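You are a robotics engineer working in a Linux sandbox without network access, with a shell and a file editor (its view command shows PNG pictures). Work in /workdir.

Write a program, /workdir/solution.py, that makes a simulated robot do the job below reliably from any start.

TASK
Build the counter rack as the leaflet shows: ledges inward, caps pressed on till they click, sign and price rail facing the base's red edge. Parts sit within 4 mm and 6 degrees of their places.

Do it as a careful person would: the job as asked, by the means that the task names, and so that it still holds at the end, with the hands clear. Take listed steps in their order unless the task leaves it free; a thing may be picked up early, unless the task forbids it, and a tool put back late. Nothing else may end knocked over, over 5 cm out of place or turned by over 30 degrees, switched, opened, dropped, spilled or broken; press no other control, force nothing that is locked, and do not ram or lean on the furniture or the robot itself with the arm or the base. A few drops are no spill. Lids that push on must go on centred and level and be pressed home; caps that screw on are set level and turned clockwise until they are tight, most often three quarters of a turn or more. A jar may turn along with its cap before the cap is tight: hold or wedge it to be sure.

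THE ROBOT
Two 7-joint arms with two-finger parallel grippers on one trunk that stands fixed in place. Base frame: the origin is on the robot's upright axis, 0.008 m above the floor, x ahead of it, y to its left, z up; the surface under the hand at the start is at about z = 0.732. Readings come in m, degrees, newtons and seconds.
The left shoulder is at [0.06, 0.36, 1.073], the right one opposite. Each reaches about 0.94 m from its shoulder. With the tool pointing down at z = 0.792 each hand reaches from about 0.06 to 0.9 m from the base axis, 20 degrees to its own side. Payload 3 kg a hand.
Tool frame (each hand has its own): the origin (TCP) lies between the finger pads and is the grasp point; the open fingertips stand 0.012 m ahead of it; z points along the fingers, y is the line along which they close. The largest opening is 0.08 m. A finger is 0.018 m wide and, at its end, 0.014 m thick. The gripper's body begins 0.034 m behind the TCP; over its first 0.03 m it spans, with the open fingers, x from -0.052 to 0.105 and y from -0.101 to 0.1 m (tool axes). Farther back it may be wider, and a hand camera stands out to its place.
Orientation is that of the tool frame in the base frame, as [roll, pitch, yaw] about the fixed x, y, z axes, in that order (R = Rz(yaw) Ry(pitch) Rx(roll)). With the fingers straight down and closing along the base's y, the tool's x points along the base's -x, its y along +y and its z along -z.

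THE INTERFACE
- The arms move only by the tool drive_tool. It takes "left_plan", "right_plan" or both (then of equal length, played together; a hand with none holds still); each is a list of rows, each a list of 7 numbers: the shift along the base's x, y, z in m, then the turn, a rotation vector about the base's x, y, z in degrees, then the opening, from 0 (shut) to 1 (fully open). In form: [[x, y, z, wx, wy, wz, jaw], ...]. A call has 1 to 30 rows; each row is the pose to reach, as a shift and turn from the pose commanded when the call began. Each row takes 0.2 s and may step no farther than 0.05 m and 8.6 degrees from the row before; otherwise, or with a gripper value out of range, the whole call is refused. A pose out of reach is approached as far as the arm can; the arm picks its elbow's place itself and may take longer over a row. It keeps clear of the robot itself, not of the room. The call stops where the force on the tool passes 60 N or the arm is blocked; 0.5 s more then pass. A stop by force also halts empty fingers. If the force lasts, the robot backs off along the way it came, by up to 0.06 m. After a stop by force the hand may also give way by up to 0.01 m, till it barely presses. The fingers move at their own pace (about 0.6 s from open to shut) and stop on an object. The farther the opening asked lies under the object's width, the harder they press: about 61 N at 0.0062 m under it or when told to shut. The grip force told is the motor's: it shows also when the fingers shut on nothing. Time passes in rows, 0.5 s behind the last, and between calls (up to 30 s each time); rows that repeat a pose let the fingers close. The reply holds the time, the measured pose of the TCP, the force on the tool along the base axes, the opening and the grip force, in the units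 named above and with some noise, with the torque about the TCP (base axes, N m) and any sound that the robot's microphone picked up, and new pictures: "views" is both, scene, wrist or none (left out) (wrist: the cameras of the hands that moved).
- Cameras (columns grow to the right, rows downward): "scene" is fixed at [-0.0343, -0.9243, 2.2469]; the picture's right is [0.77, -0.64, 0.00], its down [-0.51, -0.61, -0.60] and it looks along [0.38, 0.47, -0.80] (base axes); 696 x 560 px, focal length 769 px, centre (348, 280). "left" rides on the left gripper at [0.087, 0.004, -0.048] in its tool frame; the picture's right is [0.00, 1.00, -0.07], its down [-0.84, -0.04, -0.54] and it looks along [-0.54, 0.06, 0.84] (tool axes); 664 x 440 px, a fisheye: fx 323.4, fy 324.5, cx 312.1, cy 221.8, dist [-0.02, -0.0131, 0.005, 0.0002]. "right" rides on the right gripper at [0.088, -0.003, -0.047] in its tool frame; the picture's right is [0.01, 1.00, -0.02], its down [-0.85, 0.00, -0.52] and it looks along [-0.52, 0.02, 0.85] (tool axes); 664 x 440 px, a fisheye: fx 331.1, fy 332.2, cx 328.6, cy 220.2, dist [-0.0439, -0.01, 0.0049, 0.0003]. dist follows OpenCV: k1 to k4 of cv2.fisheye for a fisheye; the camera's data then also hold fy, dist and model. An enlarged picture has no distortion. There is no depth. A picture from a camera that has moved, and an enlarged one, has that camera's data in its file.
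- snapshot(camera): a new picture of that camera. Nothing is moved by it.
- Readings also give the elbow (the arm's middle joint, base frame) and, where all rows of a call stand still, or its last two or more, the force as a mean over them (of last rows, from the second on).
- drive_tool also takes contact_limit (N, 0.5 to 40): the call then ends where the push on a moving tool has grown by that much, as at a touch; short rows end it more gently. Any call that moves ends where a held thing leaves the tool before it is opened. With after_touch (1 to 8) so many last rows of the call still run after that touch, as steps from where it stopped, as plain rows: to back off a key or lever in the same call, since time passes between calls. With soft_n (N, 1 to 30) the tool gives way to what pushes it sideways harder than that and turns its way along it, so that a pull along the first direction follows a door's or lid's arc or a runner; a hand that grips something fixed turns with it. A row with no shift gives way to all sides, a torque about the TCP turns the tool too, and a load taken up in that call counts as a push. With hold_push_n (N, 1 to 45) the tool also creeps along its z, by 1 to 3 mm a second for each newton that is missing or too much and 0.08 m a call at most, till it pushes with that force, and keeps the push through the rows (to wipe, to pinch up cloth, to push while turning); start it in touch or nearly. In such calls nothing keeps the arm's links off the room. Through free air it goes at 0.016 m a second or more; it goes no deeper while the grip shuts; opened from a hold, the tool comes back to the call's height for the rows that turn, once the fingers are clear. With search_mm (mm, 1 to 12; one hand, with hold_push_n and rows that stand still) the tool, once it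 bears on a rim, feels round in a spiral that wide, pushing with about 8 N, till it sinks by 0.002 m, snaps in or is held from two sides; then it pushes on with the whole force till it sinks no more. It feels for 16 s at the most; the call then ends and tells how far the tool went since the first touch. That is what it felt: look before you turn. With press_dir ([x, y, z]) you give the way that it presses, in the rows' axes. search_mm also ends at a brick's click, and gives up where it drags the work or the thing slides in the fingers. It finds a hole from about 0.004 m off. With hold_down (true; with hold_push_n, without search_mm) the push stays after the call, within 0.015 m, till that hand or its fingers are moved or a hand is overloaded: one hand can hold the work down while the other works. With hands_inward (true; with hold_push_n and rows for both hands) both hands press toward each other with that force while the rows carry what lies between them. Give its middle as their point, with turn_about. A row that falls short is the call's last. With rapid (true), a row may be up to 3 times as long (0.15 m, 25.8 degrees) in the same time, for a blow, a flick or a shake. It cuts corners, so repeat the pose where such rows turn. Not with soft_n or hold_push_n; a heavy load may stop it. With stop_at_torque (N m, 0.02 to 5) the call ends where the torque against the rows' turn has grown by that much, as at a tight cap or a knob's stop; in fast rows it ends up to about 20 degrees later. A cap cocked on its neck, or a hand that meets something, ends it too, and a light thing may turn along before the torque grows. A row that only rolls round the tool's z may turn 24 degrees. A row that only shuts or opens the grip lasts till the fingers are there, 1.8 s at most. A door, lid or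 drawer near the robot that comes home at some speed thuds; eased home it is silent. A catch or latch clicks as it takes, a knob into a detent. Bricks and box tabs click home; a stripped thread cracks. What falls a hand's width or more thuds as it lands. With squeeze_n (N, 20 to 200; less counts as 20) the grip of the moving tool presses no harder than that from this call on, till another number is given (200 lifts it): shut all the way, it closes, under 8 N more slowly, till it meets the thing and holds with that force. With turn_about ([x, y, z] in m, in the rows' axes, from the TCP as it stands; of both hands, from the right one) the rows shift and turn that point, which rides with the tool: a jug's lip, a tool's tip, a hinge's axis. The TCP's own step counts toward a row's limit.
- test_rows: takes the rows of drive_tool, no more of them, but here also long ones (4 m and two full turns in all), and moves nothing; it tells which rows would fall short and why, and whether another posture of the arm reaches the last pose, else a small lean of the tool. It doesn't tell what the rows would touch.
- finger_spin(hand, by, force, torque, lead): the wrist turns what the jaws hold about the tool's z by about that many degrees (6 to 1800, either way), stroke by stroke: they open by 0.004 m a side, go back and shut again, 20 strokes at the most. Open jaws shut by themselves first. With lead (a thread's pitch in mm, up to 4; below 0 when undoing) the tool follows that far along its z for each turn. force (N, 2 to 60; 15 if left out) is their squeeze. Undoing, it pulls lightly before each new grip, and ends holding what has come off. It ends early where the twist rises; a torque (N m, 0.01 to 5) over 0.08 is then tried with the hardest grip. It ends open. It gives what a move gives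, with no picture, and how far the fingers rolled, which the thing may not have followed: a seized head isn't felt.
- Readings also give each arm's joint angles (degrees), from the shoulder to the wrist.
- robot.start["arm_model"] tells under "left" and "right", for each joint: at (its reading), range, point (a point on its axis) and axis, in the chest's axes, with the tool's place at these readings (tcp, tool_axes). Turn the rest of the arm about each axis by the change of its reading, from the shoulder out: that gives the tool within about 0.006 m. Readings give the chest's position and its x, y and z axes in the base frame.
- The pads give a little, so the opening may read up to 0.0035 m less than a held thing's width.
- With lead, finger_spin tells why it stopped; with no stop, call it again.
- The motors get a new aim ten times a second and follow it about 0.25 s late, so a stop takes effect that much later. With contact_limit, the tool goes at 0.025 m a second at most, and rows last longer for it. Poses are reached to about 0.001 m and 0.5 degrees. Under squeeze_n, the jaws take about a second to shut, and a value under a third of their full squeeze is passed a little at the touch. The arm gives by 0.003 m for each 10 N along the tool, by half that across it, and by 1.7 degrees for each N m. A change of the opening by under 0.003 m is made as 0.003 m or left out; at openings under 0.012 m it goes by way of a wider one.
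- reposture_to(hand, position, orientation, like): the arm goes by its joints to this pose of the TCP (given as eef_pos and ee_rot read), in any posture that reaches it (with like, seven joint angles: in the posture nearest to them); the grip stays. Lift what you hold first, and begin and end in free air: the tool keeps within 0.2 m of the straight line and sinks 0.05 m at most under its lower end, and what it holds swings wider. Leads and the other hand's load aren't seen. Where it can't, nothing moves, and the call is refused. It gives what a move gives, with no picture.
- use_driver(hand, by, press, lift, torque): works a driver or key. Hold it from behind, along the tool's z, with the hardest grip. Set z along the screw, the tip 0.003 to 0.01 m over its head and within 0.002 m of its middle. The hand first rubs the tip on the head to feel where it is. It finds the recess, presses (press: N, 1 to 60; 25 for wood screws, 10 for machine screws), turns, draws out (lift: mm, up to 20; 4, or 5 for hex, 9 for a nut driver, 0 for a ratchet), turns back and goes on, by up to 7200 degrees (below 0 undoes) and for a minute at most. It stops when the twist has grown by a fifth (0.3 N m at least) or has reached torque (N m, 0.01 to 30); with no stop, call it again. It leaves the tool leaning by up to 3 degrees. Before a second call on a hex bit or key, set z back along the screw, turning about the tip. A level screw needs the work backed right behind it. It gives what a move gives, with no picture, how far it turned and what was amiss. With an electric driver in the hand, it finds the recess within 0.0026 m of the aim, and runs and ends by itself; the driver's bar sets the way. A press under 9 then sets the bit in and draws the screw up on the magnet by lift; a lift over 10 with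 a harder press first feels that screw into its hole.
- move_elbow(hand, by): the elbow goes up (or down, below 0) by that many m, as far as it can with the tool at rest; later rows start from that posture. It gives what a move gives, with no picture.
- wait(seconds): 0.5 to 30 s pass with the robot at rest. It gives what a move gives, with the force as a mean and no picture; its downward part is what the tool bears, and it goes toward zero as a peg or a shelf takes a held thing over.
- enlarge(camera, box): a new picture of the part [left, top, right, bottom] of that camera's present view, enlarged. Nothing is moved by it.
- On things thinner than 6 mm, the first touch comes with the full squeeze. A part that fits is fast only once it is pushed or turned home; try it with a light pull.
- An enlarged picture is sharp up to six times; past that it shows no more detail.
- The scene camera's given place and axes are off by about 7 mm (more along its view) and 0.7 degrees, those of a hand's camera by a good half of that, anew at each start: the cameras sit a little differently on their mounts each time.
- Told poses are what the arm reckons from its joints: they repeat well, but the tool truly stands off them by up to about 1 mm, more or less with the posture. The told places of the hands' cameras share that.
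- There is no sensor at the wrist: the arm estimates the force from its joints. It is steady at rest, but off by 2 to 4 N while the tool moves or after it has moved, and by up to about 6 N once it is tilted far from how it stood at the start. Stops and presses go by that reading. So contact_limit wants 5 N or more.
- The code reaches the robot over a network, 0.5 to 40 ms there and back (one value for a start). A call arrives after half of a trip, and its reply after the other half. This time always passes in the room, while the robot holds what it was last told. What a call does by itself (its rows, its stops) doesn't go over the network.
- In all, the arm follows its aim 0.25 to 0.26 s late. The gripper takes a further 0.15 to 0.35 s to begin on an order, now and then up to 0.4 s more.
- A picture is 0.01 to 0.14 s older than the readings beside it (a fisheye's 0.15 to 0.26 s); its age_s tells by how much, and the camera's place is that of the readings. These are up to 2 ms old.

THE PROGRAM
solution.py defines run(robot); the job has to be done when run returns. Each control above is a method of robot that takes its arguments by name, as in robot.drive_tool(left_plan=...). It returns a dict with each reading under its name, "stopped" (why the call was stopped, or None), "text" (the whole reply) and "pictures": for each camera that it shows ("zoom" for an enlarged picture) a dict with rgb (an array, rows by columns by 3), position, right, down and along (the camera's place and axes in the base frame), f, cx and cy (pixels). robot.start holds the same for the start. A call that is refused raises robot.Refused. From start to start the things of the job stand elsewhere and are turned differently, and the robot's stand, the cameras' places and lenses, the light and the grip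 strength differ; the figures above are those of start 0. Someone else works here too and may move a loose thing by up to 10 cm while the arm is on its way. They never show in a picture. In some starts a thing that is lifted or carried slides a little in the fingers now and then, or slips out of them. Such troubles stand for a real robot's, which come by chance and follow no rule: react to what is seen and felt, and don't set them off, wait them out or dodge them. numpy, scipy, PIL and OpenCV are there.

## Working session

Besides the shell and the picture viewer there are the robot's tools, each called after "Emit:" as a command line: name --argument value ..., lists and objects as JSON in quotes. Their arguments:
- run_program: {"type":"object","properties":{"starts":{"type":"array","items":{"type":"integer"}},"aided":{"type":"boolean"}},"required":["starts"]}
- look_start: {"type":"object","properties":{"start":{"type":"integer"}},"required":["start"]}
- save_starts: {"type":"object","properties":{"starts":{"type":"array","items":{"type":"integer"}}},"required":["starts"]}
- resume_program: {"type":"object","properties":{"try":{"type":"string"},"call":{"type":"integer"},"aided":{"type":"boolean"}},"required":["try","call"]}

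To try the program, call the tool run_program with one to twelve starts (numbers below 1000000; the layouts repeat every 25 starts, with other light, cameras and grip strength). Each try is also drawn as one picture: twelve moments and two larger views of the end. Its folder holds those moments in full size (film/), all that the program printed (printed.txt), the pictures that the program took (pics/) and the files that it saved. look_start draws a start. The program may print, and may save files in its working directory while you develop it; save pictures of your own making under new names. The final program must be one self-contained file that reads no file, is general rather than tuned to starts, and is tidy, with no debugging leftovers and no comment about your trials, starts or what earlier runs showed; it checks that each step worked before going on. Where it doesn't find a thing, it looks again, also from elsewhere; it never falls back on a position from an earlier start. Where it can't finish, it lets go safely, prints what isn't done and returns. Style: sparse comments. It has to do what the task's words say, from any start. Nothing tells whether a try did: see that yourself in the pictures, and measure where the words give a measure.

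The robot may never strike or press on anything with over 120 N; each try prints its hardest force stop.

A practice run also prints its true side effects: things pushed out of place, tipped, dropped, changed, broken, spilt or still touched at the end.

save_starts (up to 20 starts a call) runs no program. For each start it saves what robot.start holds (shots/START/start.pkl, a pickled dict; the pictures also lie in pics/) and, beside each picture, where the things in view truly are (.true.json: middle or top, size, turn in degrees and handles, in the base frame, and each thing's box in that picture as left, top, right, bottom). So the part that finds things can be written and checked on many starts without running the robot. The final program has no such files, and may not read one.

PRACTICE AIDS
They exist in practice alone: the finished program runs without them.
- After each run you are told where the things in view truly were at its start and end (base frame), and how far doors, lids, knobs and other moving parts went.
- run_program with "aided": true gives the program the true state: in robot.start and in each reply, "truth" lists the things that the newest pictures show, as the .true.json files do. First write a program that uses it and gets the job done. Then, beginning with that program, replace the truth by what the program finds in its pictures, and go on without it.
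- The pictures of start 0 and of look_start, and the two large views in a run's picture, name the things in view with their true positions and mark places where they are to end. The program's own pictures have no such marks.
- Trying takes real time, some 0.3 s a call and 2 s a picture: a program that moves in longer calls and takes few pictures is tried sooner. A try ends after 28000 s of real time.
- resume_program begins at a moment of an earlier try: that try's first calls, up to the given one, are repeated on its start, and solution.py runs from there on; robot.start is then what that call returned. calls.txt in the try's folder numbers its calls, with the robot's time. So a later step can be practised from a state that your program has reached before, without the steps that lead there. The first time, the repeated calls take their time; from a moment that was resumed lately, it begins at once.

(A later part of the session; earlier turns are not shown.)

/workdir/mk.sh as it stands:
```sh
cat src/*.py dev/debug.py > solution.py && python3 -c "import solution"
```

```bash
cd /workdir && cat src/f_rack.py src/g_job.py dev/debug.py
```

```text
# ---------------------------------------------------------------- the rack

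TIERS = (47, 137)
CAP_DEPTH = 12.5
SIDES = ("right", "rear", "left", "front")


class Seat:
    """A part's place in the rack. The way in is given as (outward, upward) in mm, and ends where it is let go."""

    def __init__(self, name, kind, place, way):
        self.name, self.kind, self.place, self.steps = name, kind, place, way
        self.thing = None

    def way(self, symmetry):
        return [pose(at=up * MM * EZ) @ self.place() @ shift(y=-out * MM) @ symmetry for out, up in self.steps]

    def misfit(self, thing):
        """How far the thing's corners stand off their places at most."""
        return min(np.linalg.norm(thing.corners - thing.moved(self.place() @ symmetry).corners, axis=1).max()
                   for symmetry in self.kind.symmetries)


class Rack:
    """The leaflet's steps, each a list of seats that are filled from one kind of part."""

    def __init__(self, base):
        self.base, fill = base, functools.partial
        self.posts = [Seat(f"post {k + 1}", POST, fill(base.frame, 70 * i, 115 * j, 12, 90 * k), [(0, 60), (0, 36), (0, 0)])
                      for k, (i, j) in enumerate(CORNERS)]
        self.steps = [self.posts]
        for tier, height in zip(("lower", "upper"), TIERS):
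            beams = []
            for k, side in enumerate(SIDES):
                way = [(16, 150), (16, 21), (0, 21), (0, 1 if k % 2 else 8)] if tier == "lower" else [(0, 65), (0, 42), (0, 0)]
                beams.append(Seat(f"{tier} {side} beam", LONG if k % 2 else SHORT, fill(self.beam_place, k, height), way))
            way = [(0, 150), (0, 130), (0, 109), (0, 18), (0, 0)] if tier == "lower" else [(0, 60), (0, 39), (0, 18), (0, 0)]
            self.steps += [beams[0::2], beams[1::2], [Seat(f"{tier} board", BOARD, fill(self.board_place, height), way)]]
        way = [(0, 50), (0, 18), (0, 0)]
        self.steps += [[Seat(f"cap {k + 1}", CAP, fill(self.place_on, post, 173 - CAP_DEPTH), way)
                        for k, post in enumerate(self.posts)],
                       [Seat("price rail", RAIL, fill(self.place_on, beams[3], 11), way)],
                       [Seat("sign", SIGN, fill(self.place_on, beams[1], 11, 180), way)]]
        self.seats = sum(self.steps, [])

    @staticmethod
    def place_on(seat, height, yaw=0):
        return seat.thing.frame(z=height, yaw=yaw)

    def beam_place(self, k, height):
        a, b = (self.place_on(self.posts[n % 4], height)[:3, 3] for n in (k, k + 1))
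        return upright(*(a + b) / 2, np.degrees(np.arctan2(*(b - a)[1::-1])))

    def board_place(self, height):
        rear, front = (self.beam_place(k, height) for k in (1, 3))
        return upright(*(rear + front)[:3, 3] / 2, yaw_of(rear) + wrap(yaw_of(front) - yaw_of(rear), 180) / 2)

    @property
    def things(self):
        return [self.base, *(seat.thing for seat in self.seats if seat.thing)]

    def carry(self, T):
        for thing in self.things:
            thing.pose = T @ thing.pose

    def track(self, views, others, slack=3 * MM):
        """Fits the rack as one body; returns how well the views bear it out."""
        things, centre = self.things, pose(at=self.base.centre)
        offsets = [inv(centre) @ thing.pose for thing in things]

        def arrange(x):
            for thing, offset in zip(things, offsets):
                thing.pose = centre @ twist([x[0], x[1], 0, 0, 0, x[2]]) @ offset

        fit(views, things[:5], arrange, (slack, slack, 8 * slack), others, slack)
        return support(views, things[:5], others)


# ---------------------------------------------------------------- the job

# Where a hand looks (x, y to its own side, height over the bench), from how far, and its yaw and pitch.
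SURVEY = ((0.72, 0.52, 0, 0.45, 0, 10), (0.80, 0.47, 0.13, 0.38, 30, 0), (0.82, 0.38, 0.13, 0.38, 0, -3),
          (0.80, 0.33, 0.13, 0.38, -35, -3), (0.70, 0.22, 0, 0.48, 0, 20), (0.74, -0.02, 0, 0.45, -20, 3),
          (0.62, 0.10, 0, 0.34, -90, 25), (0.60, 0.22, 0, 0.36, -170, 25), (0.66, 0.32, 0, 0.42, -90, 0),
          (0.62, 0.34, 0, 0.36, 70, 15))
STOCK = ((POST, 4, 12), (LONG, 4, 0), (SHORT, 4, 0), (BOARD, 2, 0), (CAP, 4, 0), (RAIL, 1, 18), (SIGN, 1, 18))
BENCH = (0.43, -0.75), (1.02, 0.68)
CLEAR = 0.55


class Job:
    def __init__(self, robot):
        self.arms = {hand: Arm(robot, hand) for hand in HANDS}
        self.level, self.scale = 0.74, 1.0
        self.things, self.rack, self.sides = [], None, None

    # ------------------------------------------------------------ moving and looking

    @property
    def loose(self):
        return [thing for thing in self.things if thing.kind.tint and thing not in self.rack.things]

    def room(self, *without):
        away = [*without, *(arm.held for arm in self.arms.values())]
        return Room([thing for thing in self.things if thing not in away], self.level)

    def travel(self, arm, goal):
        for other in self.arms.values():
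            if other is not arm:
                self.park(other)
        self.follow(arm, goal)

    def follow(self, arm, goal):
        distance, angle = apart(arm.aim, arm.pose)
        if distance > 2 * MM or angle > 1:
            arm.aim = arm.pose
        way = self.room().route(arm, arm.aim, goal)
        if way is None:
            raise Trouble(f"the {arm.hand} arm has no clear way")
        arm.go(*way)

    def park(self, arm):
        home = tool_pose((0.38, arm.side * 0.55, 1.1))
        if apart(arm.aim, home)[0] > 0.01:
            self.follow(arm, home)

    def look(self, arm, points=None):
        view = arm.look(points)
        if arm.held:
            arm.held.pose = arm.pose @ arm.grip
        return view

    def inspect(self, arm, points, count=2, distance=0.25):
        """Pictures of the points from several sides."""
        target, room, views = (points.min(0) + points.max(0)) / 2, self.room(), []
        poses = np.array([arm.viewpoint(target, distance * far, yaw, pitch)
                          for far in (1, 1.25, 1.6) for yaw in range(0, 360, 20) for pitch in (-15, 0, 15)])
        eyes = (poses @ arm.camera)[:, :3, 3] - target
        strain = arm.strain(poses)
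        cost = np.where(strain < 0.7, strain / 3 + np.linalg.norm(eyes, axis=1) / distance - unit(eyes)[:, 2], np.inf)
        while len(views) < count:
            spins = arm.posture(poses)[4] - arm.posture(arm.aim)[4]
            k = np.argmin(cost + np.abs(spins) / 250 + 2 * np.linalg.norm((poses - arm.aim)[:, :3, 3], axis=1))
            if cost[k] == np.inf:
                raise Trouble("there is no free place to look from")
            cost[k] = np.inf
            if min(room.hand_gap(arm, poses[k]), room.finger_gap(poses[k], 0.08), room.arm_gap(arm, poses[k])) >= AMPLE:
                self.travel(arm, poses[k])
                if not arm.held and arm.jaw < 0.08:
                    arm.set_jaw(0.08)
                views.append(self.look(arm, points))
                cost += 3 * ramp(unit(eyes) @ unit(eyes[k]), 0.78, 1)
        return views

    def nearer_arm(self, point):
        return min(self.arms.values(), key=lambda arm: np.linalg.norm(arm.shoulder - point))

    def sweep(self):
        """Pictures of the whole bench."""
        views = []
        for arm in self.arms.values():
            arm.jaw = 0.08
            for x, y, z, distance, yaw, pitch in SURVEY:
                goal = arm.viewpoint(np.array([x, arm.side * y, self.level + z]), distance, arm.side * yaw, pitch)
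                if arm.strain(goal) < 1 and self.room().arm_gap(arm, goal) >= AMPLE:
                    self.travel(arm, goal)
                    views.append(arm.look())
        return views

    # ------------------------------------------------------------ taking stock

    def survey(self):
        views, calibration = self.sweep(), Calibration(self.level)
        calibration.improve(views, Chart(*BENCH, 1.4 * MM), 24, 1.5 * MM)
        chart = Chart(*BENCH, 2 * MM)
        bases = locate(chart, views, BASE, 0.98, calibration.level, least=0.2)
        if not bases:
            raise Trouble("the base is not in sight")
        base = bases[0]
        size_up(views, base, calibration.level)
        boards = locate(chart, views, BOARD, base.scale, calibration.level, 2, bases)
        calibration.improve(views, Chart(*BENCH, 0.8 * MM), 5, 0.2 * MM, bases + boards)
        for hand, arm in self.arms.items():
            arm.tune(*calibration.errors(hand))
        size_up(views, base, calibration.level)
        self.level, self.scale, self.rack = calibration.level, base.scale, Rack(base)
        self.things = [base, *find_leaflet(views, base)]
        for kind, count, height in STOCK:
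            level = self.level + height * MM * self.scale
            found = locate(chart, views, kind, self.scale, level, count, self.things)
            if len(found) < count:
                raise Trouble(f"only {len(found)} of {count} found: {kind.name}")
            self.things += found
            if kind is POST:
                middle = np.mean([post.pose[:2, 3] for post in found], axis=0)
                self.things.append(Thing(POST_STAND, upright(*middle, self.level, yaw_of(found[0].pose)), self.scale))
            if height:
                self.things += [Thing(POST_CUP if kind is POST else SIGN_STAND, t.pose, self.scale) for t in found]
        self.sides = find_bench(views, self.level, self.loose)

    def confirm(self, views, thing):
        """Refits a loose thing; False if the views don't show it there."""
        before = thing.pose
        worth = fit_pose(views, thing, (2, 2, 0, 0, 0, 2), self.things, 3 * MM)
        print('   confirm',thing.kind.name,round(worth,2),(thing.pose-before)[:2,3]*1e3,round(apart(thing.pose,before)[1],2))
        if worth < CLEAR:
            thing.pose = before
        return worth >= CLEAR

    def find_again(self, thing):
        others = [other for other in self.things if other is not thing]
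        centre = np.append(thing.centre[:2], self.level)
        views = self.inspect(self.nearer_arm(centre), centre + box(0.2, 0.2, 0.0), 3, 0.36)
        if self.confirm(views, thing):
            return
        found = locate(Chart(centre - 0.25, centre + 0.25, 2 * MM), views, thing.kind, self.scale, self.level, 1, others, True)
        found = found or locate(Chart(*BENCH, 2 * MM), self.sweep(), thing.kind, self.scale, self.level, 1, others, True)
        if not found:
            raise Trouble(f"a {thing.kind.name} is lost")
        thing.pose = found[0].pose

    def check_rack(self, arm, count=2):
        """Looks the rack over and refits it and its posts."""
        views = self.inspect(arm, np.concatenate([thing.corners for thing in self.rack.things]), count, 0.3)
        before=self.rack.base.pose
        worth = self.rack.track(views, self.things, 6 * MM)
        print('   rack',round(worth,2),(self.rack.base.pose-before)[:2,3]*1e3,round(apart(self.rack.base.pose,before)[1],2))
        if worth < CLEAR:
            raise Trouble("the rack is not where it was")
        for seat in self.rack.posts:
            if seat.thing:
                seat.thing.pose = seat.place()
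                w=fit_pose(views, seat.thing, (0.05, 0.05, 0, 0.5, 0.5, 0.5), self.things, 3 * MM, seat.place())
                print('     ',seat.name,round(w,2),apply(inv(seat.place()),seat.thing.world([0,0,.173]))[:2]*1e3,round(yaw_of(inv(seat.place())@seat.thing.pose),1))
        return views

    # ------------------------------------------------------------ handling

    def source(self, arm, thing, *without):
        return Station(self.room(*without), arm, thing, [raised(thing.pose, 0.04), thing.pose], squared=False)

    def reach_for(self, arm, thing, grasp):
        """Brings the open fingers round the thing, after a last look at it."""
        self.travel(arm, raised(thing.pose, 0.04) @ grasp.tool)
        if not self.confirm([self.look(arm, thing.corners)], thing):
            self.find_again(thing)
            raise Trouble(f"the {thing.kind.name} was not where it had been")
        tool = thing.pose @ grasp.tool
        arm.jaw = opening(grasp, self.room(thing).finger_gap(raised(tool, MM), opening(grasp)) > 3 * MM)
        arm.go(raised(tool, 0.024))
        arm.trim(0.6 * MM)
        if arm.feel(tool, step=5 * MM):
            arm.go(raised(arm.aim, 0.04))
            self.find_again(thing)
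            raise Trouble(f"the hand met something on its way to the {thing.kind.name}")

    def take(self, arm, thing, grasp):
        self.reach_for(arm, thing, grasp)
        arm.set_jaw(0.0)
        print('   width',arm.width*1e3,grasp.width*1e3,arm.force)
        if not -3.6 * MM < arm.width - grasp.width < 4.5 * MM or arm.width < MM:
            arm.set_jaw(opening(grasp, False))
            arm.go(raised(arm.aim, 0.04))
            self.find_again(thing)
            raise Trouble(f"the fingers missed the {thing.kind.name}")
        off = inv(arm.pose) @ thing.pose @ grasp.tool
        arm.held, arm.grip = thing, twist(np.append(off[:3, 3], rotvec(off[:3, :3])) * (1, 0, 1, 0, 1, 0)) @ grasp.grip
        arm.go(raised(arm.aim, 0.035), step=8 * MM)
        self.check_grip(arm, [self.look(arm, thing.moved(arm.pose @ arm.grip).corners)])

    def check_grip(self, arm, views):
        """Measures how the thing sits between the fingers."""
        thing, tool = arm.held, arm.pose
        if arm.width < MM:
            arm.held = None
            raise Trouble(f"the {thing.kind.name} slipped out of the fingers")
        w0=support(views,[thing],self.things)
        worth = fit_pose(views, thing, (2, 0.3, 2, 0.3, 2, 0.3), self.things, 2.5 * MM, tool)
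        D=inv(tool)@thing.pose@inv(arm.grip);print('   grip %.2f>%.2f'%(w0,worth),D[:3,3]*1e3,np.degrees(rotvec(D[:3,:3])))
        if worth > CLEAR:
            arm.grip = inv(tool) @ thing.pose

    def let_go(self, arm):
        arm.held.pose = arm.pose @ arm.grip
        arm.set_jaw(arm.width + 9 * MM)
        arm.held = None

    def insert(self, arm, seat, symmetry):
        """Brings the held thing along the seat's way, checking it against the rack before each narrow place."""
        thing = arm.held

        def goal(k):
            return seat.way(symmetry)[k] @ inv(arm.grip)

        self.travel(arm, goal(0))
        for k in range(len(seat.steps) - 1):
            if k == 0 or seat.steps[k][0] == seat.steps[k - 1][0]:
                views = [self.look(arm, np.concatenate([t.corners for t in self.rack.things + [thing.moved(arm.pose @ arm.grip)]]))]
                self.check_grip(arm, views)
                before=self.rack.base.pose
                worth = self.rack.track(views, self.things)
                print('   track',round(worth,2),(self.rack.base.pose-before)[:2,3]*1e3,round(apart(self.rack.base.pose,before)[1],2))
                arm.drive([goal(k)])
                arm.trim()
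            touched = arm.feel(goal(k + 1))
            D=inv(seat.way(symmetry)[k+1])@arm.pose@arm.grip;print('   leg',k,touched,D[:3,3]*1e3,np.degrees(rotvec(D[:3,:3])),arm.force)
            if touched and apart(arm.pose, goal(k + 1))[0] > 2.5 * MM:
                arm.go(*(goal(n) for n in range(k, -1, -1)), step=0.01)
                return False
        return True

    def mount(self, arm, seat, symmetry):
        thing = arm.held
        if not any(self.insert(arm, seat, symmetry) for _ in range(3)):
            raise Trouble(f"the {seat.name} does not go in")
        if thing.kind is CAP:
            arm.heard = ""
            arm.feel(raised(arm.aim, -0.01), 20, 2 * MM)
            print(arm.heard[:600]); print(inv(seat.place())@arm.pose@arm.grip)
        self.let_go(arm)
        arm.go(raised(arm.aim, (seat.steps[0][1] - 15) * MM), step=0.012)
        seat.thing, thing.pose = thing, seat.place() @ symmetry
        views = self.check_rack(arm)
        worth = fit_pose(views, thing, (2, 2, 2, 2, 2, 2), self.things, 4 * MM)
        D=inv(seat.place()@symmetry)@thing.pose;print('   seated',round(worth,2),'misfit %.1f'%(seat.misfit(thing)*1e3),D[:3,3]*1e3,np.degrees(rotvec(D[:3,:3])))

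    def choose(self, seats):
        """The next part to fit: arm, thing, grasp, seat and which way round."""
        kind = seats[0].kind
        things = [thing for thing in self.loose if thing.kind is kind]
        room, plans = self.room(*things), {}
        for arm in self.arms.values():
            sources = [self.source(arm, thing) for thing in things]
            for (j, seat), symmetry in itertools.product(enumerate(seats), kind.symmetries):
                target = Station(room, arm, things[0], seat.way(symmetry))
                for i, thing in enumerate(things):
                    cost, grasp = best_grasp(target, sources[i])
                    if cost < plans.get((i, j), (np.inf,))[0]:
                        plans[i, j] = cost, arm, thing, grasp, seat, symmetry
        costs = [[plans.get((i, j), (99,))[0] for j in range(len(seats))] for i in range(len(things))]
        print('   costs',np.round(costs,1).tolist())
        chosen = [plans[pair] for pair in zip(*linear_sum_assignment(costs)) if pair in plans]
        if not chosen:
            raise Trouble(f"no grasp brings a {kind.name} to its place")
        return min(chosen, key=lambda plan: np.linalg.norm(plan[2].centre - plan[1].shoulder))[1:]

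    # ------------------------------------------------------------ making room

    def on_bench(self, points, margin):
        return (points[..., :2] @ self.sides[:, :2].T - self.sides[:, 2]).max(-1) < -margin

    def free_places(self, thing, keep_clear=()):
        """Upright poses for the thing on bare bench, the nearest first."""
        chart = Chart(*BENCH, 4 * MM)
        free = np.uint8(self.on_bench(chart.xy, 0))
        for points in [*keep_clear, *(other.corners for other in self.things if other is not thing)]:
            cv2.fillConvexPoly(free, cv2.convexHull(np.int32(chart.pixel(points).round())), 0)
        space = np.float32(ndimage.distance_transform_edt(np.pad(free, 1))[1:-1, 1:-1] * chart.step)
        spots, places = chart.xy[::3, ::3].reshape(-1, 2), []
        for yaw in range(0, 360, 30):
            outline = thing.moved(turn(EZ, yaw)).world(np.vstack([thing.kind.skin[::40], thing.kind.corners]))
            least = sample(space, chart.pixel(spots[:, None] + outline[:, :2])).min(1)
            places += [upright(*spot, self.level, yaw) for spot in spots[least > 0.028]]
        return sorted(places, key=lambda T: np.dot(apart(T, thing.pose), (1, 3e-4)))

    def set_down(self, arm, place):
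        self.travel(arm, raised(place, 0.04) @ inv(arm.grip))
        self.check_grip(arm, [self.look(arm, arm.held.moved(arm.pose @ arm.grip).corners)])
        arm.go(raised(place, 6 * MM) @ inv(arm.grip))
        arm.feel(raised(place, -0.5 * MM) @ inv(arm.grip), step=2 * MM)
        self.let_go(arm)
        arm.go(raised(arm.aim, 0.04), step=0.012)

    def put_aside(self, thing, keep_clear):
        arm = self.arms["left" if thing.kind is BOARD else "right"]
        room, source = self.room(thing), self.source(arm, thing)
        for place in self.free_places(thing, keep_clear):
            if np.linalg.norm(place[:2, 3] - arm.shoulder[:2]) < 0.7:
                _, grasp = best_grasp(source, Station(room, arm, thing, [raised(place, 0.04), place]))
                if grasp:
                    print('aside',thing.kind.name,thing.pose[:2,3],place[:2,3])
                    self.take(arm, thing, grasp)
                    self.set_down(arm, place)
                    thing.pose = place
                    return
        raise Trouble(f"there is no room to put a {thing.kind.name} aside")

    def base_track(self):
        """Where to slide the base so that both hands reach it: its poses, the ground it covers and what lies there."""
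        base, best = self.rack.base, (np.inf,)
        outline = base.world(box(96 * MM + 0.014, 140 * MM + 0.014, 0.0))
        others = [(t, cv2.convexHull(np.float32(t.corners[:, :2]))) for t in self.things if t is not base]
        for x, y, bent in itertools.product(np.arange(0.57, 0.7, 0.01), np.arange(-0.1, 0.11, 0.01), (0, 1)):
            move = np.append((x, y) - base.pose[:2, 3], 0)
            if not self.on_bench(outline + move, 0).all():
                continue
            far = [np.linalg.norm((base.frame(70, across)[:3, 3] + move - self.arms[hand].shoulder)[:2])
                   for hand, across in (("right", 115), ("left", 0))]
            cost = sum((max(0, k - 0.76) / 0.018) ** 2 for k in far) + np.linalg.norm(move) + 0.1 * bent
            if cost < best[0]:
                moves = [0 * move, move * (1, 1 - bent, 1), move]
                ground = [np.vstack([base.corners + a, outline + b]) for a, b in zip(moves, moves[1:])]
                hulls = [cv2.convexHull(np.float32(points[:, :2])) for points in ground]
                in_way = [t for t, hull in others if any(cv2.intersectConvexConvex(hull * 1e3, h * 1e3)[0] for h in hulls)]
                cost += sum({LONG: 1, SHORT: 1.5, CAP: 1, BOARD: 3}.get(t.kind, np.inf) for t in in_way)
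                if cost < best[0]:
                    best = cost, [pose(at=m) @ base.pose for m in moves[1:]], ground, in_way
        if best[0] == np.inf:
            raise Trouble("the base can't be brought within reach")
        return best[1:]

    def bring_base(self):
        base = self.rack.base
        way, ground, in_way = self.base_track()
        print('base',base.pose[:2,3],[T[:2,3] for T in way],[t.kind.name for t in in_way])
        for thing in sorted(in_way, key=lambda t: t.centre[1]):
            self.put_aside(thing, ground)
        plans = [(*best_grasp(self.source(arm, base), Station(self.room(base), arm, base, way)), arm)
                 for arm in self.arms.values()]
        _, grasp, arm = min(plans, key=lambda plan: plan[0])
        self.reach_for(arm, base, grasp)
        arm.set_jaw(0.0)
        arm.go(*(raised(T, 5 * MM) @ grasp.tool for T in (base.pose, *way)), way[-1] @ grasp.tool, step=7 * MM)
        base.pose = way[-1]
        arm.set_jaw(opening(grasp))
        arm.go(raised(arm.aim, 0.04))
        views = self.inspect(arm, base.corners, 2, 0.33)
        base.pose = locate(Chart(*BENCH, 2 * MM), views, BASE, self.scale, self.level)[0].pose
        print('base off',apart(base.pose,way[-1]))
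        self.check_rack(self.arms["right"])

    def build(self):
        self.survey()
        self.bring_base()
        for step in self.rack.steps:
            while open_seats := [seat for seat in step if not seat.thing]:
                arm, thing, grasp, seat, symmetry = self.choose(open_seats)
                print(seat.name,arm.hand,thing.pose[:2,3],grasp.tool[:3,3]*1e3,grasp.tool[:3,2])
                self.take(arm, thing, grasp)
                self.mount(arm, seat, symmetry)


def run(robot):
    Job(robot).build()


# ---- debug harness
import pickle,time,traceback
np.set_printoptions(precision=2,suppress=True,linewidth=170)
_run=run;LOG=[];JOB=[];CALLS=[0]
_init=Job.__init__
def _i(self,robot): _init(self,robot);JOB.append(self)
Job.__init__=_i
_look=Arm.look
def _l(self,*a,**k):
    v=_look(self,*a,**k);j=JOB[0]
    d=dict(v.__dict__,cache={},rgb=cv2.imencode('.jpg',v.rgb,[cv2.IMWRITE_JPEG_QUALITY,97,cv2.IMWRITE_JPEG_SAMPLING_FACTOR,cv2.IMWRITE_JPEG_SAMPLING_FACTOR_444])[1])
    LOG.append(dict(view=d,call=CALLS[0],by=[f.name for f in traceback.extract_stack()[-6:-1]],held=j.things.index(self.held) if self.held else None,grip=self.grip,
        things=[(t.kind.name,t.pose,t.scale,len(t.kind.skin)) for t in j.things]))
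    return v
Arm.look=_l
class Spy:
    def __init__(self,robot): self._r=robot;self.start=robot.start;self.Refused=robot.Refused;self.f=open('trace.txt','w');self.truth=[]
    def __getattr__(self,name):
        def call(**k):
            r=getattr(self._r,name)(**k);CALLS[0]+=1
            h='left' if 'left_plan' in k else 'right'
            extra=[l for l in r['text'].split('\n') if not l.startswith(('left_','right_','time_s','chest'))]
            if name!='enlarge': print(CALLS[0],name,r.get('time_s'),traceback.extract_stack()[-3].name,h,r.get(h+'_eef_pos'),r.get(h+'_contact_force'),r.get(h+'_gripper_width'),r.get('stopped'),' '.join(extra)[:300],file=self.f)
            if r.get('truth'): self.truth.append((CALLS[0],r['truth']))
            return r
        return call
_print=print
def print(*a,**k):
    if 'file' in k: _print(*a,**k)
    else: _print('[%d/%d]'%(CALLS[0],len(LOG)),*a,**k)
def run(robot):
    spy=Spy(robot);t0=time.time();c0=time.process_time()
    try: _run(spy)
    except Exception: print(traceback.format_exc()[-1500:])
    pickle.dump(dict(log=LOG,truth=spy.truth),open('log.pkl','wb'));spy.f.close()
    _print(' '*2100,'\nreal %.0f cpu %.0f'%(time.time()-t0,time.process_time()-c0))
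```

```bash
cd /workdir && cat src/c_find.py src/c_fine.py dev/meas.py
```

```text
# ---------------------------------------------------------------- finding things

def ramp(value, none, full):
    return np.clip((value - none) / (full - none), 0, 1)


def tint_map(view, tint):
    """How well each pixel has the tint, from 0 to 1."""
    if tint not in view.cache:
        colour = log_colour(cv2.GaussianBlur(view.rgb, (0, 0), 0.7))
        red, blue, light = np.moveaxis(colour, -1, 0)
        wood = wood_colour(colour[::6, ::6])
        neutral = ramp(np.abs(red), 0.35, 0.2) * ramp(np.abs(blue), 0.45, 0.28)
        view.cache[tint] = np.float32({
            "red": lambda: ramp(red, 0.55, 0.8) * ramp(blue / (np.abs(red) + 0.01), -0.75, -0.5),
            "orange": lambda: ramp(red - wood[0], 0.12, 0.3) * ramp(blue, -0.5, -0.8),
            "yellow": lambda: ramp(blue - max(wood[1], -1.2), -0.2, -0.55) * ramp(red, 0.7, 0.5),
            "green": lambda: ramp(red, -0.15, -0.5) * ramp(blue, 0.1, -0.1),
            "blue": lambda: ramp(blue - red, 0.2, 0.55) * ramp(blue, 0.05, 0.2),
            "black": lambda: neutral * ramp(light - wood[2], -0.25, -0.55),
            "pale": lambda: neutral * ramp(light - wood[2], -0.4, -0.05),
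            "brown": lambda: ramp(red - blue, 0.2, 0.35) * ramp(red - blue, 1.9, 1.6),
        }[tint]())
        if tint in ("green", "yellow"):
            view.cache[tint] = cv2.dilate(view.cache[tint], np.ones((int(view.f[0] / 200) * 2 + 1,) * 2))
    return view.cache[tint]


def tint_field(chart, views, z, tint):
    """The share of the views that show the tint at each place of a level."""
    laid = [chart.draw(view, z, tint_map(view, tint)) for view in views]
    return sum(image * valid for image, valid in laid) / np.maximum(sum(valid * 1.0 for _, valid in laid), 1)


def edge_field(chart, views, z):
    """Edges that the views agree on at a level, as complex numbers with twice their normal's angle."""
    total, count = 0, 0
    for view in views:
        sigma = 0.4 * chart.step * view.f[0] / max(view.eye[2] - z, 0.1)
        image, valid = chart.draw(view, z, cv2.GaussianBlur(toned(view), (0, 0), sigma))
        dx, dy = cv2.Sobel(image, -1, 0, 1), cv2.Sobel(image, -1, 1, 0)
        edges = ((dx + 1j * dy) ** 2).sum(-1)
        valid = ndimage.binary_erosion(valid)
        total, count = total + valid * edges / (np.abs(edges) + 90 ** 2), count + valid * 1.0
    return ndimage.gaussian_filter(total / np.maximum(count, min(len(views), 2)), 0.6)


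def rectangles(chart, views, z, size, tint, count):
    """The likeliest places of a level rectangle with this tint: score and pose."""
    member, edges = tint_field(chart, views, z, tint), edge_field(chart, views, z)
    if min(size) > 0.04:
        member = member * ramp(ndimage.uniform_filter(np.abs(edges), 5), 0.2, 0.0)
    half = np.array(size) / 2
    spread = [np.linspace(-k, k, int(np.clip(k / (4 * MM), 1, 7)) * 2 + 1)[1::2] for k in half]
    core = np.array(list(itertools.product(spread[0], spread[1][::3])))
    sides = [[(k, side * half[1]) for k in spread[0]] for side in (-1, 1)]
    sides += [[(side * half[0], k) for k in spread[1]] for side in (-1, 1)]
    weights = np.repeat(np.sqrt(half) * (-1, 1), 2) / (2 * np.sqrt(half).sum())
    cells = np.argwhere(ndimage.maximum_filter(member, 3 + int(min(half) / chart.step)) > 0.35)
    cells = cells[(cells % (1 + (min(size) > 0.04)) == 0).all(1)]
    score, best = np.zeros(len(cells)), np.zeros(len(cells))

    def read(field, points, angle):
        offsets = np.round(np.array(points) @ turn(EZ, angle)[:2, :2].T / chart.step).astype(int)
        return field.take((cells @ (chart.shape[1], 1))[:, None] + offsets @ (chart.shape[1], 1), mode="clip").mean(1)

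    for angle in np.arange(0, 180, np.degrees(1.5 * chart.step / max(half))):
        outline = sum(w * read(edges, side, angle) for w, side in zip(weights, sides))
        value = (0.1 + (outline * np.exp(-2j * np.radians(angle))).real) * read(member, core, angle) ** 2
        best[value > score], score = angle, np.maximum(score, value)
    found = []
    while len(found) < count and score.max(initial=0) > 0.03:
        k = np.argmax(score)
        T = upright(*chart.place(cells[k, ::-1]), 0, best[k])
        found.append((score[k], T))
        score[np.all(np.abs((cells - cells[k]) * chart.step @ T[:2, :2]) < half + 6 * MM, axis=1)] = 0
    return found


def faces_right(views, thing, others=()):
    """Above 0 if the views show print on the thing's front and none on its back."""
    if thing.kind.print_at is None:
        return 1.0
    line = thing.world(np.linspace((-60, -2, thing.kind.print_at), (60, -2, thing.kind.print_at), 80) * MM)
    votes = 0.0
    for view in views:
        seen = in_sight(view, line, [other for other in others if other is not thing])
        front = unit(line[40] - view.eye) @ thing.pose[:3, 1]
        if seen.sum() > 40 and abs(front) > 0.25:
            shade = np.log(sample(view.rgb, view.project(line[seen]))[:, 1] + 12.0)
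            votes += front * (1 if np.median(np.abs(shade[2:] - shade[:-2])) > 0.05 else -1)
    return votes


def best_views(views, thing, others=(), count=5):
    """The views that show most of the thing."""
    points = thing.world(thing.kind.skin[::len(thing.kind.skin) // 40])
    others = [other for other in others if other is not thing]
    worth = [in_sight(v, points, others).mean() ** 2 * v.f[0] / np.linalg.norm(v.eye - thing.centre) for v in views]
    return [views[k] for k in np.argsort(worth)[::-1][:count] if worth[k] > 0]


def overlap(a, b):
    if np.linalg.norm(a.centre - b.centre) > a.radius + b.radius:
        return False
    return (b.kind.gaps(b.local(a.world(a.kind.skin))) < 1.5 * MM).mean() > 0.25


def best_fit(views, guesses, freedom=LEVEL, others=(), slack=4 * MM):
    return max(((fit_pose(views, thing, freedom, others, slack), thing) for thing in guesses), key=lambda k: k[0])


def locate(chart, views, kind, scale, level, count=1, others=(), lying=False, least=0.55):
    """Up to `count` things of a kind that stand on a level, or that lie on it in any way."""
    places = []
    for rest in kind.resting_poses()[:None if lying else 1]:
        main = apply(rest, kind.pieces[0]) * scale
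        size, rest = np.ptp(main, axis=0)[:2], pose(rest[:3, :3], rest[:3, 3] * scale + level * EZ)
        yaws = QUARTERS[::1 if np.ptp(size) < MM else 2]
        yaws = yaws[:len(yaws) // len(kind.symmetries)] if abs(rest[2, 2]) > 0.99 else yaws
        places += [(score, T, [turn(EZ, yaw) @ rest for yaw in yaws])
                   for score, T in rectangles(chart, views, level + main[:, 2].max(), size, kind.tint, count + 20)]
    found, tries = [], 0
    for _, T, rests in sorted(places, key=lambda k: -k[0]):
        known = [*others, *found]
        guesses = [Thing(kind, T @ rest, scale) for rest in rests]
        if any(overlap(guesses[0], other) for other in known):
            continue
        near = best_views(views, guesses[0], known)
        guesses = [guess for guess in guesses if faces_right(views, guess, known) >= 0] or guesses
        jogged = [guess.moved(T @ shift(x * MM, y * MM) @ inv(T) @ guess.pose) for guess in guesses
                  for x, y in ((7, 0), (-7, 0), (0, 4), (0, -4))]
        worth, thing = best_fit(near, guesses, others=known)
        if worth < 0.75:
            worth, thing = best_fit(near, [thing, *jogged], others=known)
        thing.score = worth
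        if worth > least and not any(overlap(thing, other) for other in known):
            found.append(thing)
        else: print('rejected',kind.name,round(worth,2),T[:2,3])
        tries += 1
        if len(found) == count or tries > count + 5:
            break
    return found


def size_up(views, base, level):
    """Fits the base's place and the scale that all parts share."""
    for slack in (10 * MM, 2 * MM):
        T, scale = upright(*base.pose[:2, 3], level, yaw_of(base.pose)), base.scale

        def arrange(x):
            base.pose, base.scale = T @ twist([x[0], x[1], 0, 0, 0, x[2]]), scale + x[3]

        fit(best_views(views, base, count=8), [base], arrange, (0.01, 0.01, 0.1, 0.05), slack=slack)


def find_leaflet(views, base):
    """The leaflet's board behind the base, from the near edge of its paper."""
    level = base.pose[2, 3]
    chart = Chart((base.corners[:, 0].max() + 0.01, -0.6), (1.15, 0.6), 2 * MM)
    paper = ndimage.binary_closing(tint_field(chart, views, level + 8 * MM, "pale") > 0.55, iterations=2)
    labels, _ = ndimage.label(ndimage.binary_opening(paper, iterations=2))
    patch = chart.xy[labels == 1 + np.argmax(np.bincount(labels.ravel(), minlength=2)[1:])]
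    if len(patch) < 1500:
        return []
    outline = cv2.approxPolyDP(cv2.convexHull(np.float32(patch)), 5 * MM, True)[:, 0]
    edge = max(outline - np.roll(outline, -1, 0), key=lambda d: d[1])
    frame = upright(0, 0, level, np.degrees(np.arctan2(-edge[0], edge[1])))
    x, y = (patch @ frame[:2, :2]).T
    y = y[x < x.min() + 0.03]
    foot = frame @ shift(x.min() - 4 * MM, (y.min() + y.max()) / 2)
    return [Thing(LEAFLET, foot @ turn(EY, 20), np.array([1, np.ptp(y) / 0.41, 1]))]


def find_bench(views, level, things):
    """The near, left and right sides of the bench top, as rows of outward normal and distance."""
    chart = Chart((0.36, -0.9), (0.85, 0.9), 3 * MM)
    edges = edge_field(chart, views, level)
    used = np.concatenate([thing.corners[:, :2] for thing in things])

    def side(yaw):
        normal = turn(EZ, yaw)[:2, 0]
        start = (used @ normal).max() + 3 * MM
        bins = np.clip((chart.xy @ normal - start) / chart.step + 1, 0, 130).astype(int)
        strength = ndimage.mean((edges * np.exp(-2j * np.radians(yaw))).real, bins, np.arange(1, bins.max() - 1))
        strength[np.bincount(bins.ravel())[1:-2] < 120] = 0
        return strength.max(), [*normal, start + chart.step * np.argmax(strength > 0.75 * strength.max())]

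    yaw = max(np.arange(168, 192, 0.4), key=lambda yaw: side(yaw)[0])
    return np.array([side(yaw + k)[1] for k in (0, 90, -90)])


# ---------------------------------------------------------------- calibration

def wooden(view, image):
    """Where a laid-out picture has the colour of the bench."""
    wood = wood_colour(log_colour(view.rgb[::6, ::6]))
    colour = log_colour(cv2.GaussianBlur(image, (0, 0), 1.5))
    return np.all(np.abs(colour - wood) < (0.18, 0.18 + 0.3 * abs(wood[1]), 0.8), axis=-1)


def grain(chart, view, z, things):
    """The bench's grain at even contrast, and where it shows."""
    image, valid = chart.draw(view, z)
    valid = np.uint8(valid & wooden(view, image))
    for thing in things:
        rays = thing.corners - view.eye
        shadow = view.eye + rays * (z - view.eye[2]) / np.minimum(rays[:, 2:], -0.02)
        cv2.fillConvexPoly(valid, cv2.convexHull(np.int32(chart.pixel(shadow))), 0)
    valid = np.float32(cv2.erode(valid, np.ones((11, 11), np.uint8)))

    def blur(a, sigma):
        return cv2.GaussianBlur(a * valid, (0, 0), sigma) / (cv2.GaussianBlur(valid, (0, 0), sigma) + 1e-4)

    grey = np.log(np.float32(image) @ np.float32([0.3, 0.5, 0.2]) + 10)
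    fine = blur(grey, 1.0) - blur(grey, 4)
    return valid * fine / np.sqrt(blur(fine ** 2, 7) + 1e-5), valid


def match_grain(chart, a, b, reach, half=20):
    """Patches of one laid-out picture found in another: both places and a weight matrix."""
    (image_a, valid_a), (image_b, valid_b) = a, b
    both = cv2.blur(valid_a * valid_b, (2 * half + 1,) * 2)
    r = half + reach
    found = []
    for v, u in itertools.product(*(range(r, n - r, 3 * half // 2) for n in chart.shape)):
        if both[v, u] < 0.7:
            continue
        patch = image_a[v - half:v + half + 1, u - half:u + half + 1]
        score = cv2.matchTemplate(image_b[v - r:v + r + 1, u - r:u + r + 1], patch, cv2.TM_CCOEFF_NORMED)
        _, best, _, (i, j) = cv2.minMaxLoc(score)
        if best < 0.65 or not (0 < i < 2 * reach and 0 < j < 2 * reach):
            continue
        s = score[j - 1:j + 2, i - 1:i + 2].astype(float)
        cross = (s[2, 2] + s[0, 0] - s[0, 2] - s[2, 0]) / 4
        curve = -np.array([[s[1, 0] + s[1, 2] - 2 * best, cross], [cross, s[0, 1] + s[2, 1] - 2 * best]])
        values, axes = np.linalg.eigh(curve)
        if values[0] < 0.002:
            continue
        fine = np.linalg.solve(curve, [(s[1, 2] - s[1, 0]) / 2, (s[2, 1] - s[0, 1]) / 2])
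        weight = (axes * np.minimum(values / 0.15, 1) ** 0.6).T[:, ::-1]
        found.append((chart.place([(u, v), fine + (u + i - reach, v + j - reach)]), weight))
    return found


class Calibration:
    """Camera mounts, joint offsets and bench height that make the bench's grain agree between views."""

    PRIOR = np.tile([4 * MM] * 3 + [np.radians(0.4)] * 3 + [np.radians(0.035)] * 7, len(HANDS))

    def __init__(self, level):
        self.values = np.append(0 * self.PRIOR, level)

    @property
    def level(self):
        return self.values[-1]

    def errors(self, hand):
        own = self.values[:-1].reshape(len(HANDS), -1)[HANDS.index(hand)]
        return twist(own[:6]), own[6:]

    def improve(self, views, chart, reach, spread, things=()):
        laid = [grain(chart, view, self.level, things) for view in views]
        found = [(pair, *match) for pair in itertools.combinations(range(len(views)), 2)
                 for match in match_grain(chart, laid[pair[0]], laid[pair[1]], reach)]
        if len(found) < 10 * len(views):
            raise Trouble("the bench shows too little grain to check the cameras by")
        seen_by, places, weights = (np.array(k) for k in zip(*found))
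        cameras = np.array([view.pose for view in views])[seen_by]
        rays = np.insert(places, 2, self.level, 2) - cameras[..., :3, 3]
        rays = np.einsum("nkji,nkj->nki", cameras[..., :3, :3], rays)
        known = len(self.values)
        prior = np.concatenate([self.PRIOR, [1], np.tile([0.15 * MM] * 3 + [4e-4] * 3, len(views))])
        x = np.append(self.values, np.zeros(6 * len(views)))
        for width in spread * np.array([20, 10, 6, 3, 2, 1.5, 1, 1, 1]):
            twists = np.zeros((len(views), len(x), 6))
            for k, view in enumerate(views):
                axes, first = view.pose[:3, :3].T, 13 * HANDS.index(view.hand)
                own = np.block([[axes, 0 * axes], [np.cross(view.eye, axes), axes]])
                twists[k, first:first + 13] = np.vstack([own, view.screws])
                twists[k, known + 6 * k:known + 6 * k + 6] = own
            twists[:, known - 1, 2] = -1
            cameras = np.array([view.pose for view in views])[seen_by]
            d, eyes = np.einsum("nkij,nkj->nki", cameras[..., :3, :3], rays), cameras[..., :3, 3]
            spots = eyes + d * (self.level - eyes[..., 2:]) / d[..., 2:]
            miss = np.einsum("nij,nj->ni", weights, spots[:, 0, :2] - spots[:, 1, :2])
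            slopes = np.zeros((len(miss), 2, len(views), 6))
            for k, sign in enumerate((1, -1)):
                along = np.concatenate([weights, -weights @ (d[:, k, :2] / d[:, k, 2:])[..., None]], axis=2)
                slopes[np.arange(len(miss)), :, seen_by[:, k]] = sign * np.dstack(
                    [along, np.cross(spots[:, k, None], along)])
            trust = np.repeat(1 / (width + (miss ** 2).sum(1) / (4 * width)), 2)
            slopes = trust[:, None] * slopes.reshape(len(trust), -1) @ np.concatenate(twists, axis=1).T
            x -= np.linalg.solve(slopes.T @ slopes + np.diag(prior ** -2),
                                 slopes.T @ (trust * miss.ravel()) + x / prior ** 2)
            self.values = x[:known]
            for view, own in zip(views, x[known:].reshape(-1, 6)):
                mount, offsets = self.errors(view.hand)
                view.correct(mount @ twist(own), offsets)
import sys,pickle,time
for f in ('a_core','b_fit','c_find'): exec(open(f'src/{f}.py').read())
np.set_printoptions(precision=2,suppress=True,linewidth=170)

def load(run,M,sel=lambda p:True):
    L=pickle.load(open(f'runs/{run}/log.pkl','rb')); out=[]
    for p in L:
        if p['zoom'] and sel(p) and p['hand']!='scene':
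            h=p['hand'];v=View(p,h,tool=pose(p['poses'][h][1],p['poses'][h][0]));v.correct(M[h]);v.tag=p['tag'];v.hand=h;v.poses={k:pose(q[1],q[0]) for k,q in p['poses'].items()};out.append(v)
    return out
def views_of(path):
    out=[]
    for d in pickle.load(open(path,'rb')):
        v=View.__new__(View);v.__dict__=d;v.cache={};out.append(v)
    return out
def overlay(view,things,others=(),size=660,crop=True,pts=None):
    ms=[Marks(view,t,[*things,*others],spacing=3) for t in things]
    uv=np.concatenate([m.uv for m in ms]) if pts is None else view.project(pts)
    if crop and len(uv):
        lo,hi=uv.min(0)-12,uv.max(0)+12
    else: lo,hi=np.zeros(2),view.size
    k=size/max(hi-lo)
    im=cv2.warpAffine(view.rgb[...,::-1],np.array([[k,0,-lo[0]*k],[0,k,-lo[1]*k]]),(size,size),flags=cv2.INTER_CUBIC)
    for m in ms:
        for p,o,s in zip((m.uv-lo)*k,m.step,m.step):
            cv2.circle(im,tuple(np.round(p*8).astype(int)),6,(0,255,0) if o else (255,255,0) if s else (255,0,255),-1,cv2.LINE_AA,3)
    return im
def sheet(ims,out='pics/m1.png',cols=3):
    ims=list(ims)
    while len(ims)%cols: ims.append(np.zeros_like(ims[0]))
    cv2.imwrite(out,np.vstack([np.hstack(ims[i:i+cols]) for i in range(0,len(ims),cols)]))
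def measure(views,build,dims,poses,free,stages=(4,2,1,.6,.4,.4),dspread=2,fixed=(),tint=None):
    names=[k for k in dims if k not in fixed]; nd=len(names); nf=len(free)
    x=np.zeros(nd+nf*len(poses)+3*len(views))
    spread=np.array([dspread*MM]*nd+[(.01 if k<3 else .1) for k in free]*len(poses)+[.3*MM]*3*len(views))
    base=[v.pose.copy() for v in views]
    def get(x):
        d=dict(dims)
        for k,v in zip(names,x): d[k]+=v/MM
        Ts=[]
        for i,T in enumerate(poses):
            v=np.zeros(6);v[list(free)]=x[nd+nf*i:nd+nf*(i+1)];Ts.append(T@twist(v))
        for i,v in enumerate(views):
            v.pose=shift(*x[nd+nf*len(poses)+3*i:][:3])@base[i]; v.eye=v.pose[:3,3]
        return d,Ts
    for st in stages:
        d,Ts=get(x); SHAPES['m']=Shape(build(**d),tint); th=[Thing('m',T) for T in Ts]
        pairs=[(i,Marks(v,t,th,5,4*(st<3))) for v in views for i,t in enumerate(th)]; pairs=[(i,m) for i,m in pairs if len(m.uv)]
        sizes=[np.maximum(st*MM*m.view.f[0]/m.depth,1.6) for _,m in pairs]
        marks=[m.search(int(np.median(s)+2)) for (_,m),s in zip(pairs,sizes)]
        E=SHAPES['m'].ends
        def shifts(x):
            d,Ts=get(x);C=np.concatenate(build(**d))*MM
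            return np.concatenate([m.shifts(apply(Ts[i],C[E[m.edge,0]]*(1-m.part[:,None])+C[E[m.edge,1]]*m.part[:,None])) for i,m in pairs])
        sp=spread.copy()
        if st>2: sp[:nd]*=.02
        x,cov=settle(marks,shifts,x,sp,[np.concatenate(sizes)*k for k in np.geomspace(.7,.25,8)])
    d,Ts=get(x); SHAPES['m']=Shape(build(**d),tint); th=[Thing('m',T) for T in Ts]
    print({k:'%.2f'%(d[k]/.979) for i,k in enumerate(names)})
    for t in th: print('  ',t.at*1e3,'yaw %.2f tilt %.2f'%(yaw_of(t.pose),tilt_of(t.pose)),'%.2f %d'%support(views,t,th))
    print('  view shifts',np.abs(x[nd+nf*len(poses):]).max()*1e3)
    return th
def data(s):
    D=pickle.load(open(f'data/{s}.pkl','rb'));V=[]
    for d in D['views']:
        v=View.__new__(View);v.__dict__=d;v.cache={};V.append(v)
    return V[:-1],D['z'],D['truth'],V[-1]
STARTS=[0,26,2,3,4,5,6,7,8,9,10,11]
KINDS={k.name:k for k in (BASE,POST,LONG,SHORT,BOARD,CAP,RAIL,SIGN)}
def things_of(s): return [Thing(KINDS[n],T,c) for n,T,c in pickle.load(open(f'data/{s}.pkl','rb'))['things']]
```

View /workdir/start0/pics/000_scene.png

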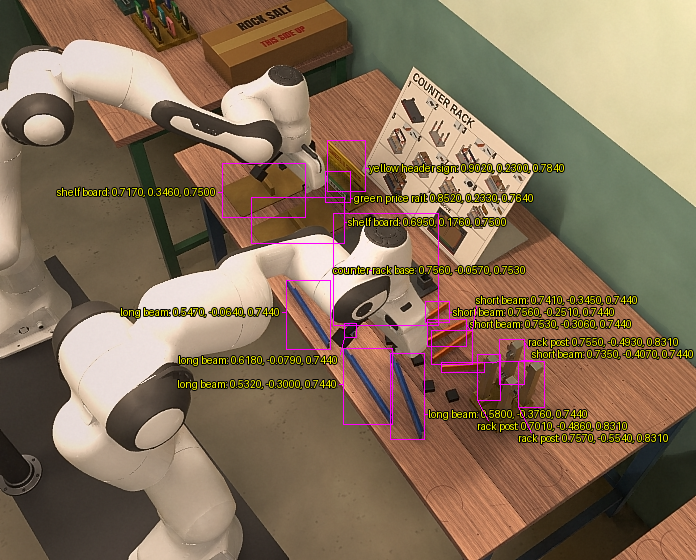

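```bash
cd /workdir && sed -i 's/fill(self.board_place, height), way/fill(self.board_place, height + 2.6), way/' src/f_rack.py && sh mk.sh && ls runs | tail -3
```

```text
009_start7
009_start8
009_start9
```

Emit:
run_program --starts '[0]' --aided true

```text
start 0: the program ran to its end; ended at 989 s after 714 calls; force stops 0; side effects: rack cap is still touched; picture: runs/010_start0/film.png
truly, at the start (base frame, m): shelf board middle [0.717, 0.346, 0.75], turned -7.0 degrees; yellow header sign middle [0.902, 0.23, 0.784], turned -94.0 degrees; green price rail middle [0.852, 0.233, 0.764], turned -94.0 degrees; shelf board middle [0.695, 0.176, 0.75], turned -7.0 degrees; counter rack base middle [0.756, -0.057, 0.753], turned -96.0 degrees; long beam middle [0.618, -0.079, 0.744], turned -103.0 degrees; long beam middle [0.547, -0.064, 0.744], turned -100.0 degrees; short beam middle [0.756, -0.251, 0.744], turned -1.0 degrees; short beam middle [0.753, -0.306, 0.744], turned -9.0 degrees; short beam middle [0.741, -0.345, 0.744], turned -2.0 degrees; long beam middle [0.58, -0.376, 0.744], turned -114.0 degrees; long beam middle [0.532, -0.3, 0.744], turned -100.0 degrees; short beam middle [0.735, -0.407, 0.744], turned -35.0 degrees; rack post middle [0.755, -0.493, 0.831], turned 83.0 degrees; rack post middle [0.701, -0.486, 0.831], turned -7.0 degrees; rack post middle [0.757, -0.554, 0.831], turned -7.0 degrees
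truly, at the end (base frame, m): shelf board middle [0.629, -0.059, 0.813], turned -95.0 degrees; yellow header sign middle [0.902, 0.23, 0.784], turned -94.0 degrees; green price rail middle [0.852, 0.233, 0.764], turned -94.0 degrees; shelf board middle [0.629, -0.06, 0.903], turned -95.0 degrees; counter rack base middle [0.629, -0.059, 0.753], turned -95.0 degrees; long beam middle [0.693, -0.065, 0.804], turned 85.0 degrees; long beam middle [0.565, -0.053, 0.895], turned -95.0 degrees; short beam middle [0.639, 0.05, 0.895], turned 175.0 degrees; short beam middle [0.639, 0.05, 0.804], turned 175.0 degrees; short beam middle [0.619, -0.169, 0.895], turned -5.0 degrees; long beam middle [0.693, -0.066, 0.895], turned 85.0 degrees; long beam middle [0.565, -0.053, 0.804], turned -95.0 degrees; short beam middle [0.619, -0.169, 0.804], turned -5.0 degrees; rack post middle [0.704, 0.044, 0.831], turned 175.0 degrees; rack post middle [0.554, -0.163, 0.831], turned -6.0 degrees; rack post middle [0.575, 0.057, 0.831], turned -95.0 degrees
un
    try: _run(spy)
         ~~~~^^^^^
  File "solution.py", line 1611, in run
    Job(robot).build()
    ~~~~~~~~~~~~~~~~^^
  File "solution.py", line 1607, in build
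    self.mount(arm, seat, symmetry)
    ~~~~~~~~~~^^^^^^^^^^^^^^^^^^^^^
  File "solution.py", line 1482, in mount
    raise Trouble(f"the {seat.name} does not go in")
<run_path>.Trouble: the cap 4 does not go in

                                                                                                                                                                                                                                                                                                                                                                                                                                                                                                                                                                                                                                                                                                                                                                                                                                                                                                                                                                                                                                                                                                                                                                                                                                                                                                                                                                                                                                                                                                                                                                                                                                                                                                                                                                                                                                                                                                                                                                                                                                                                                                                                                                                     
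real 838 cpu 35
```

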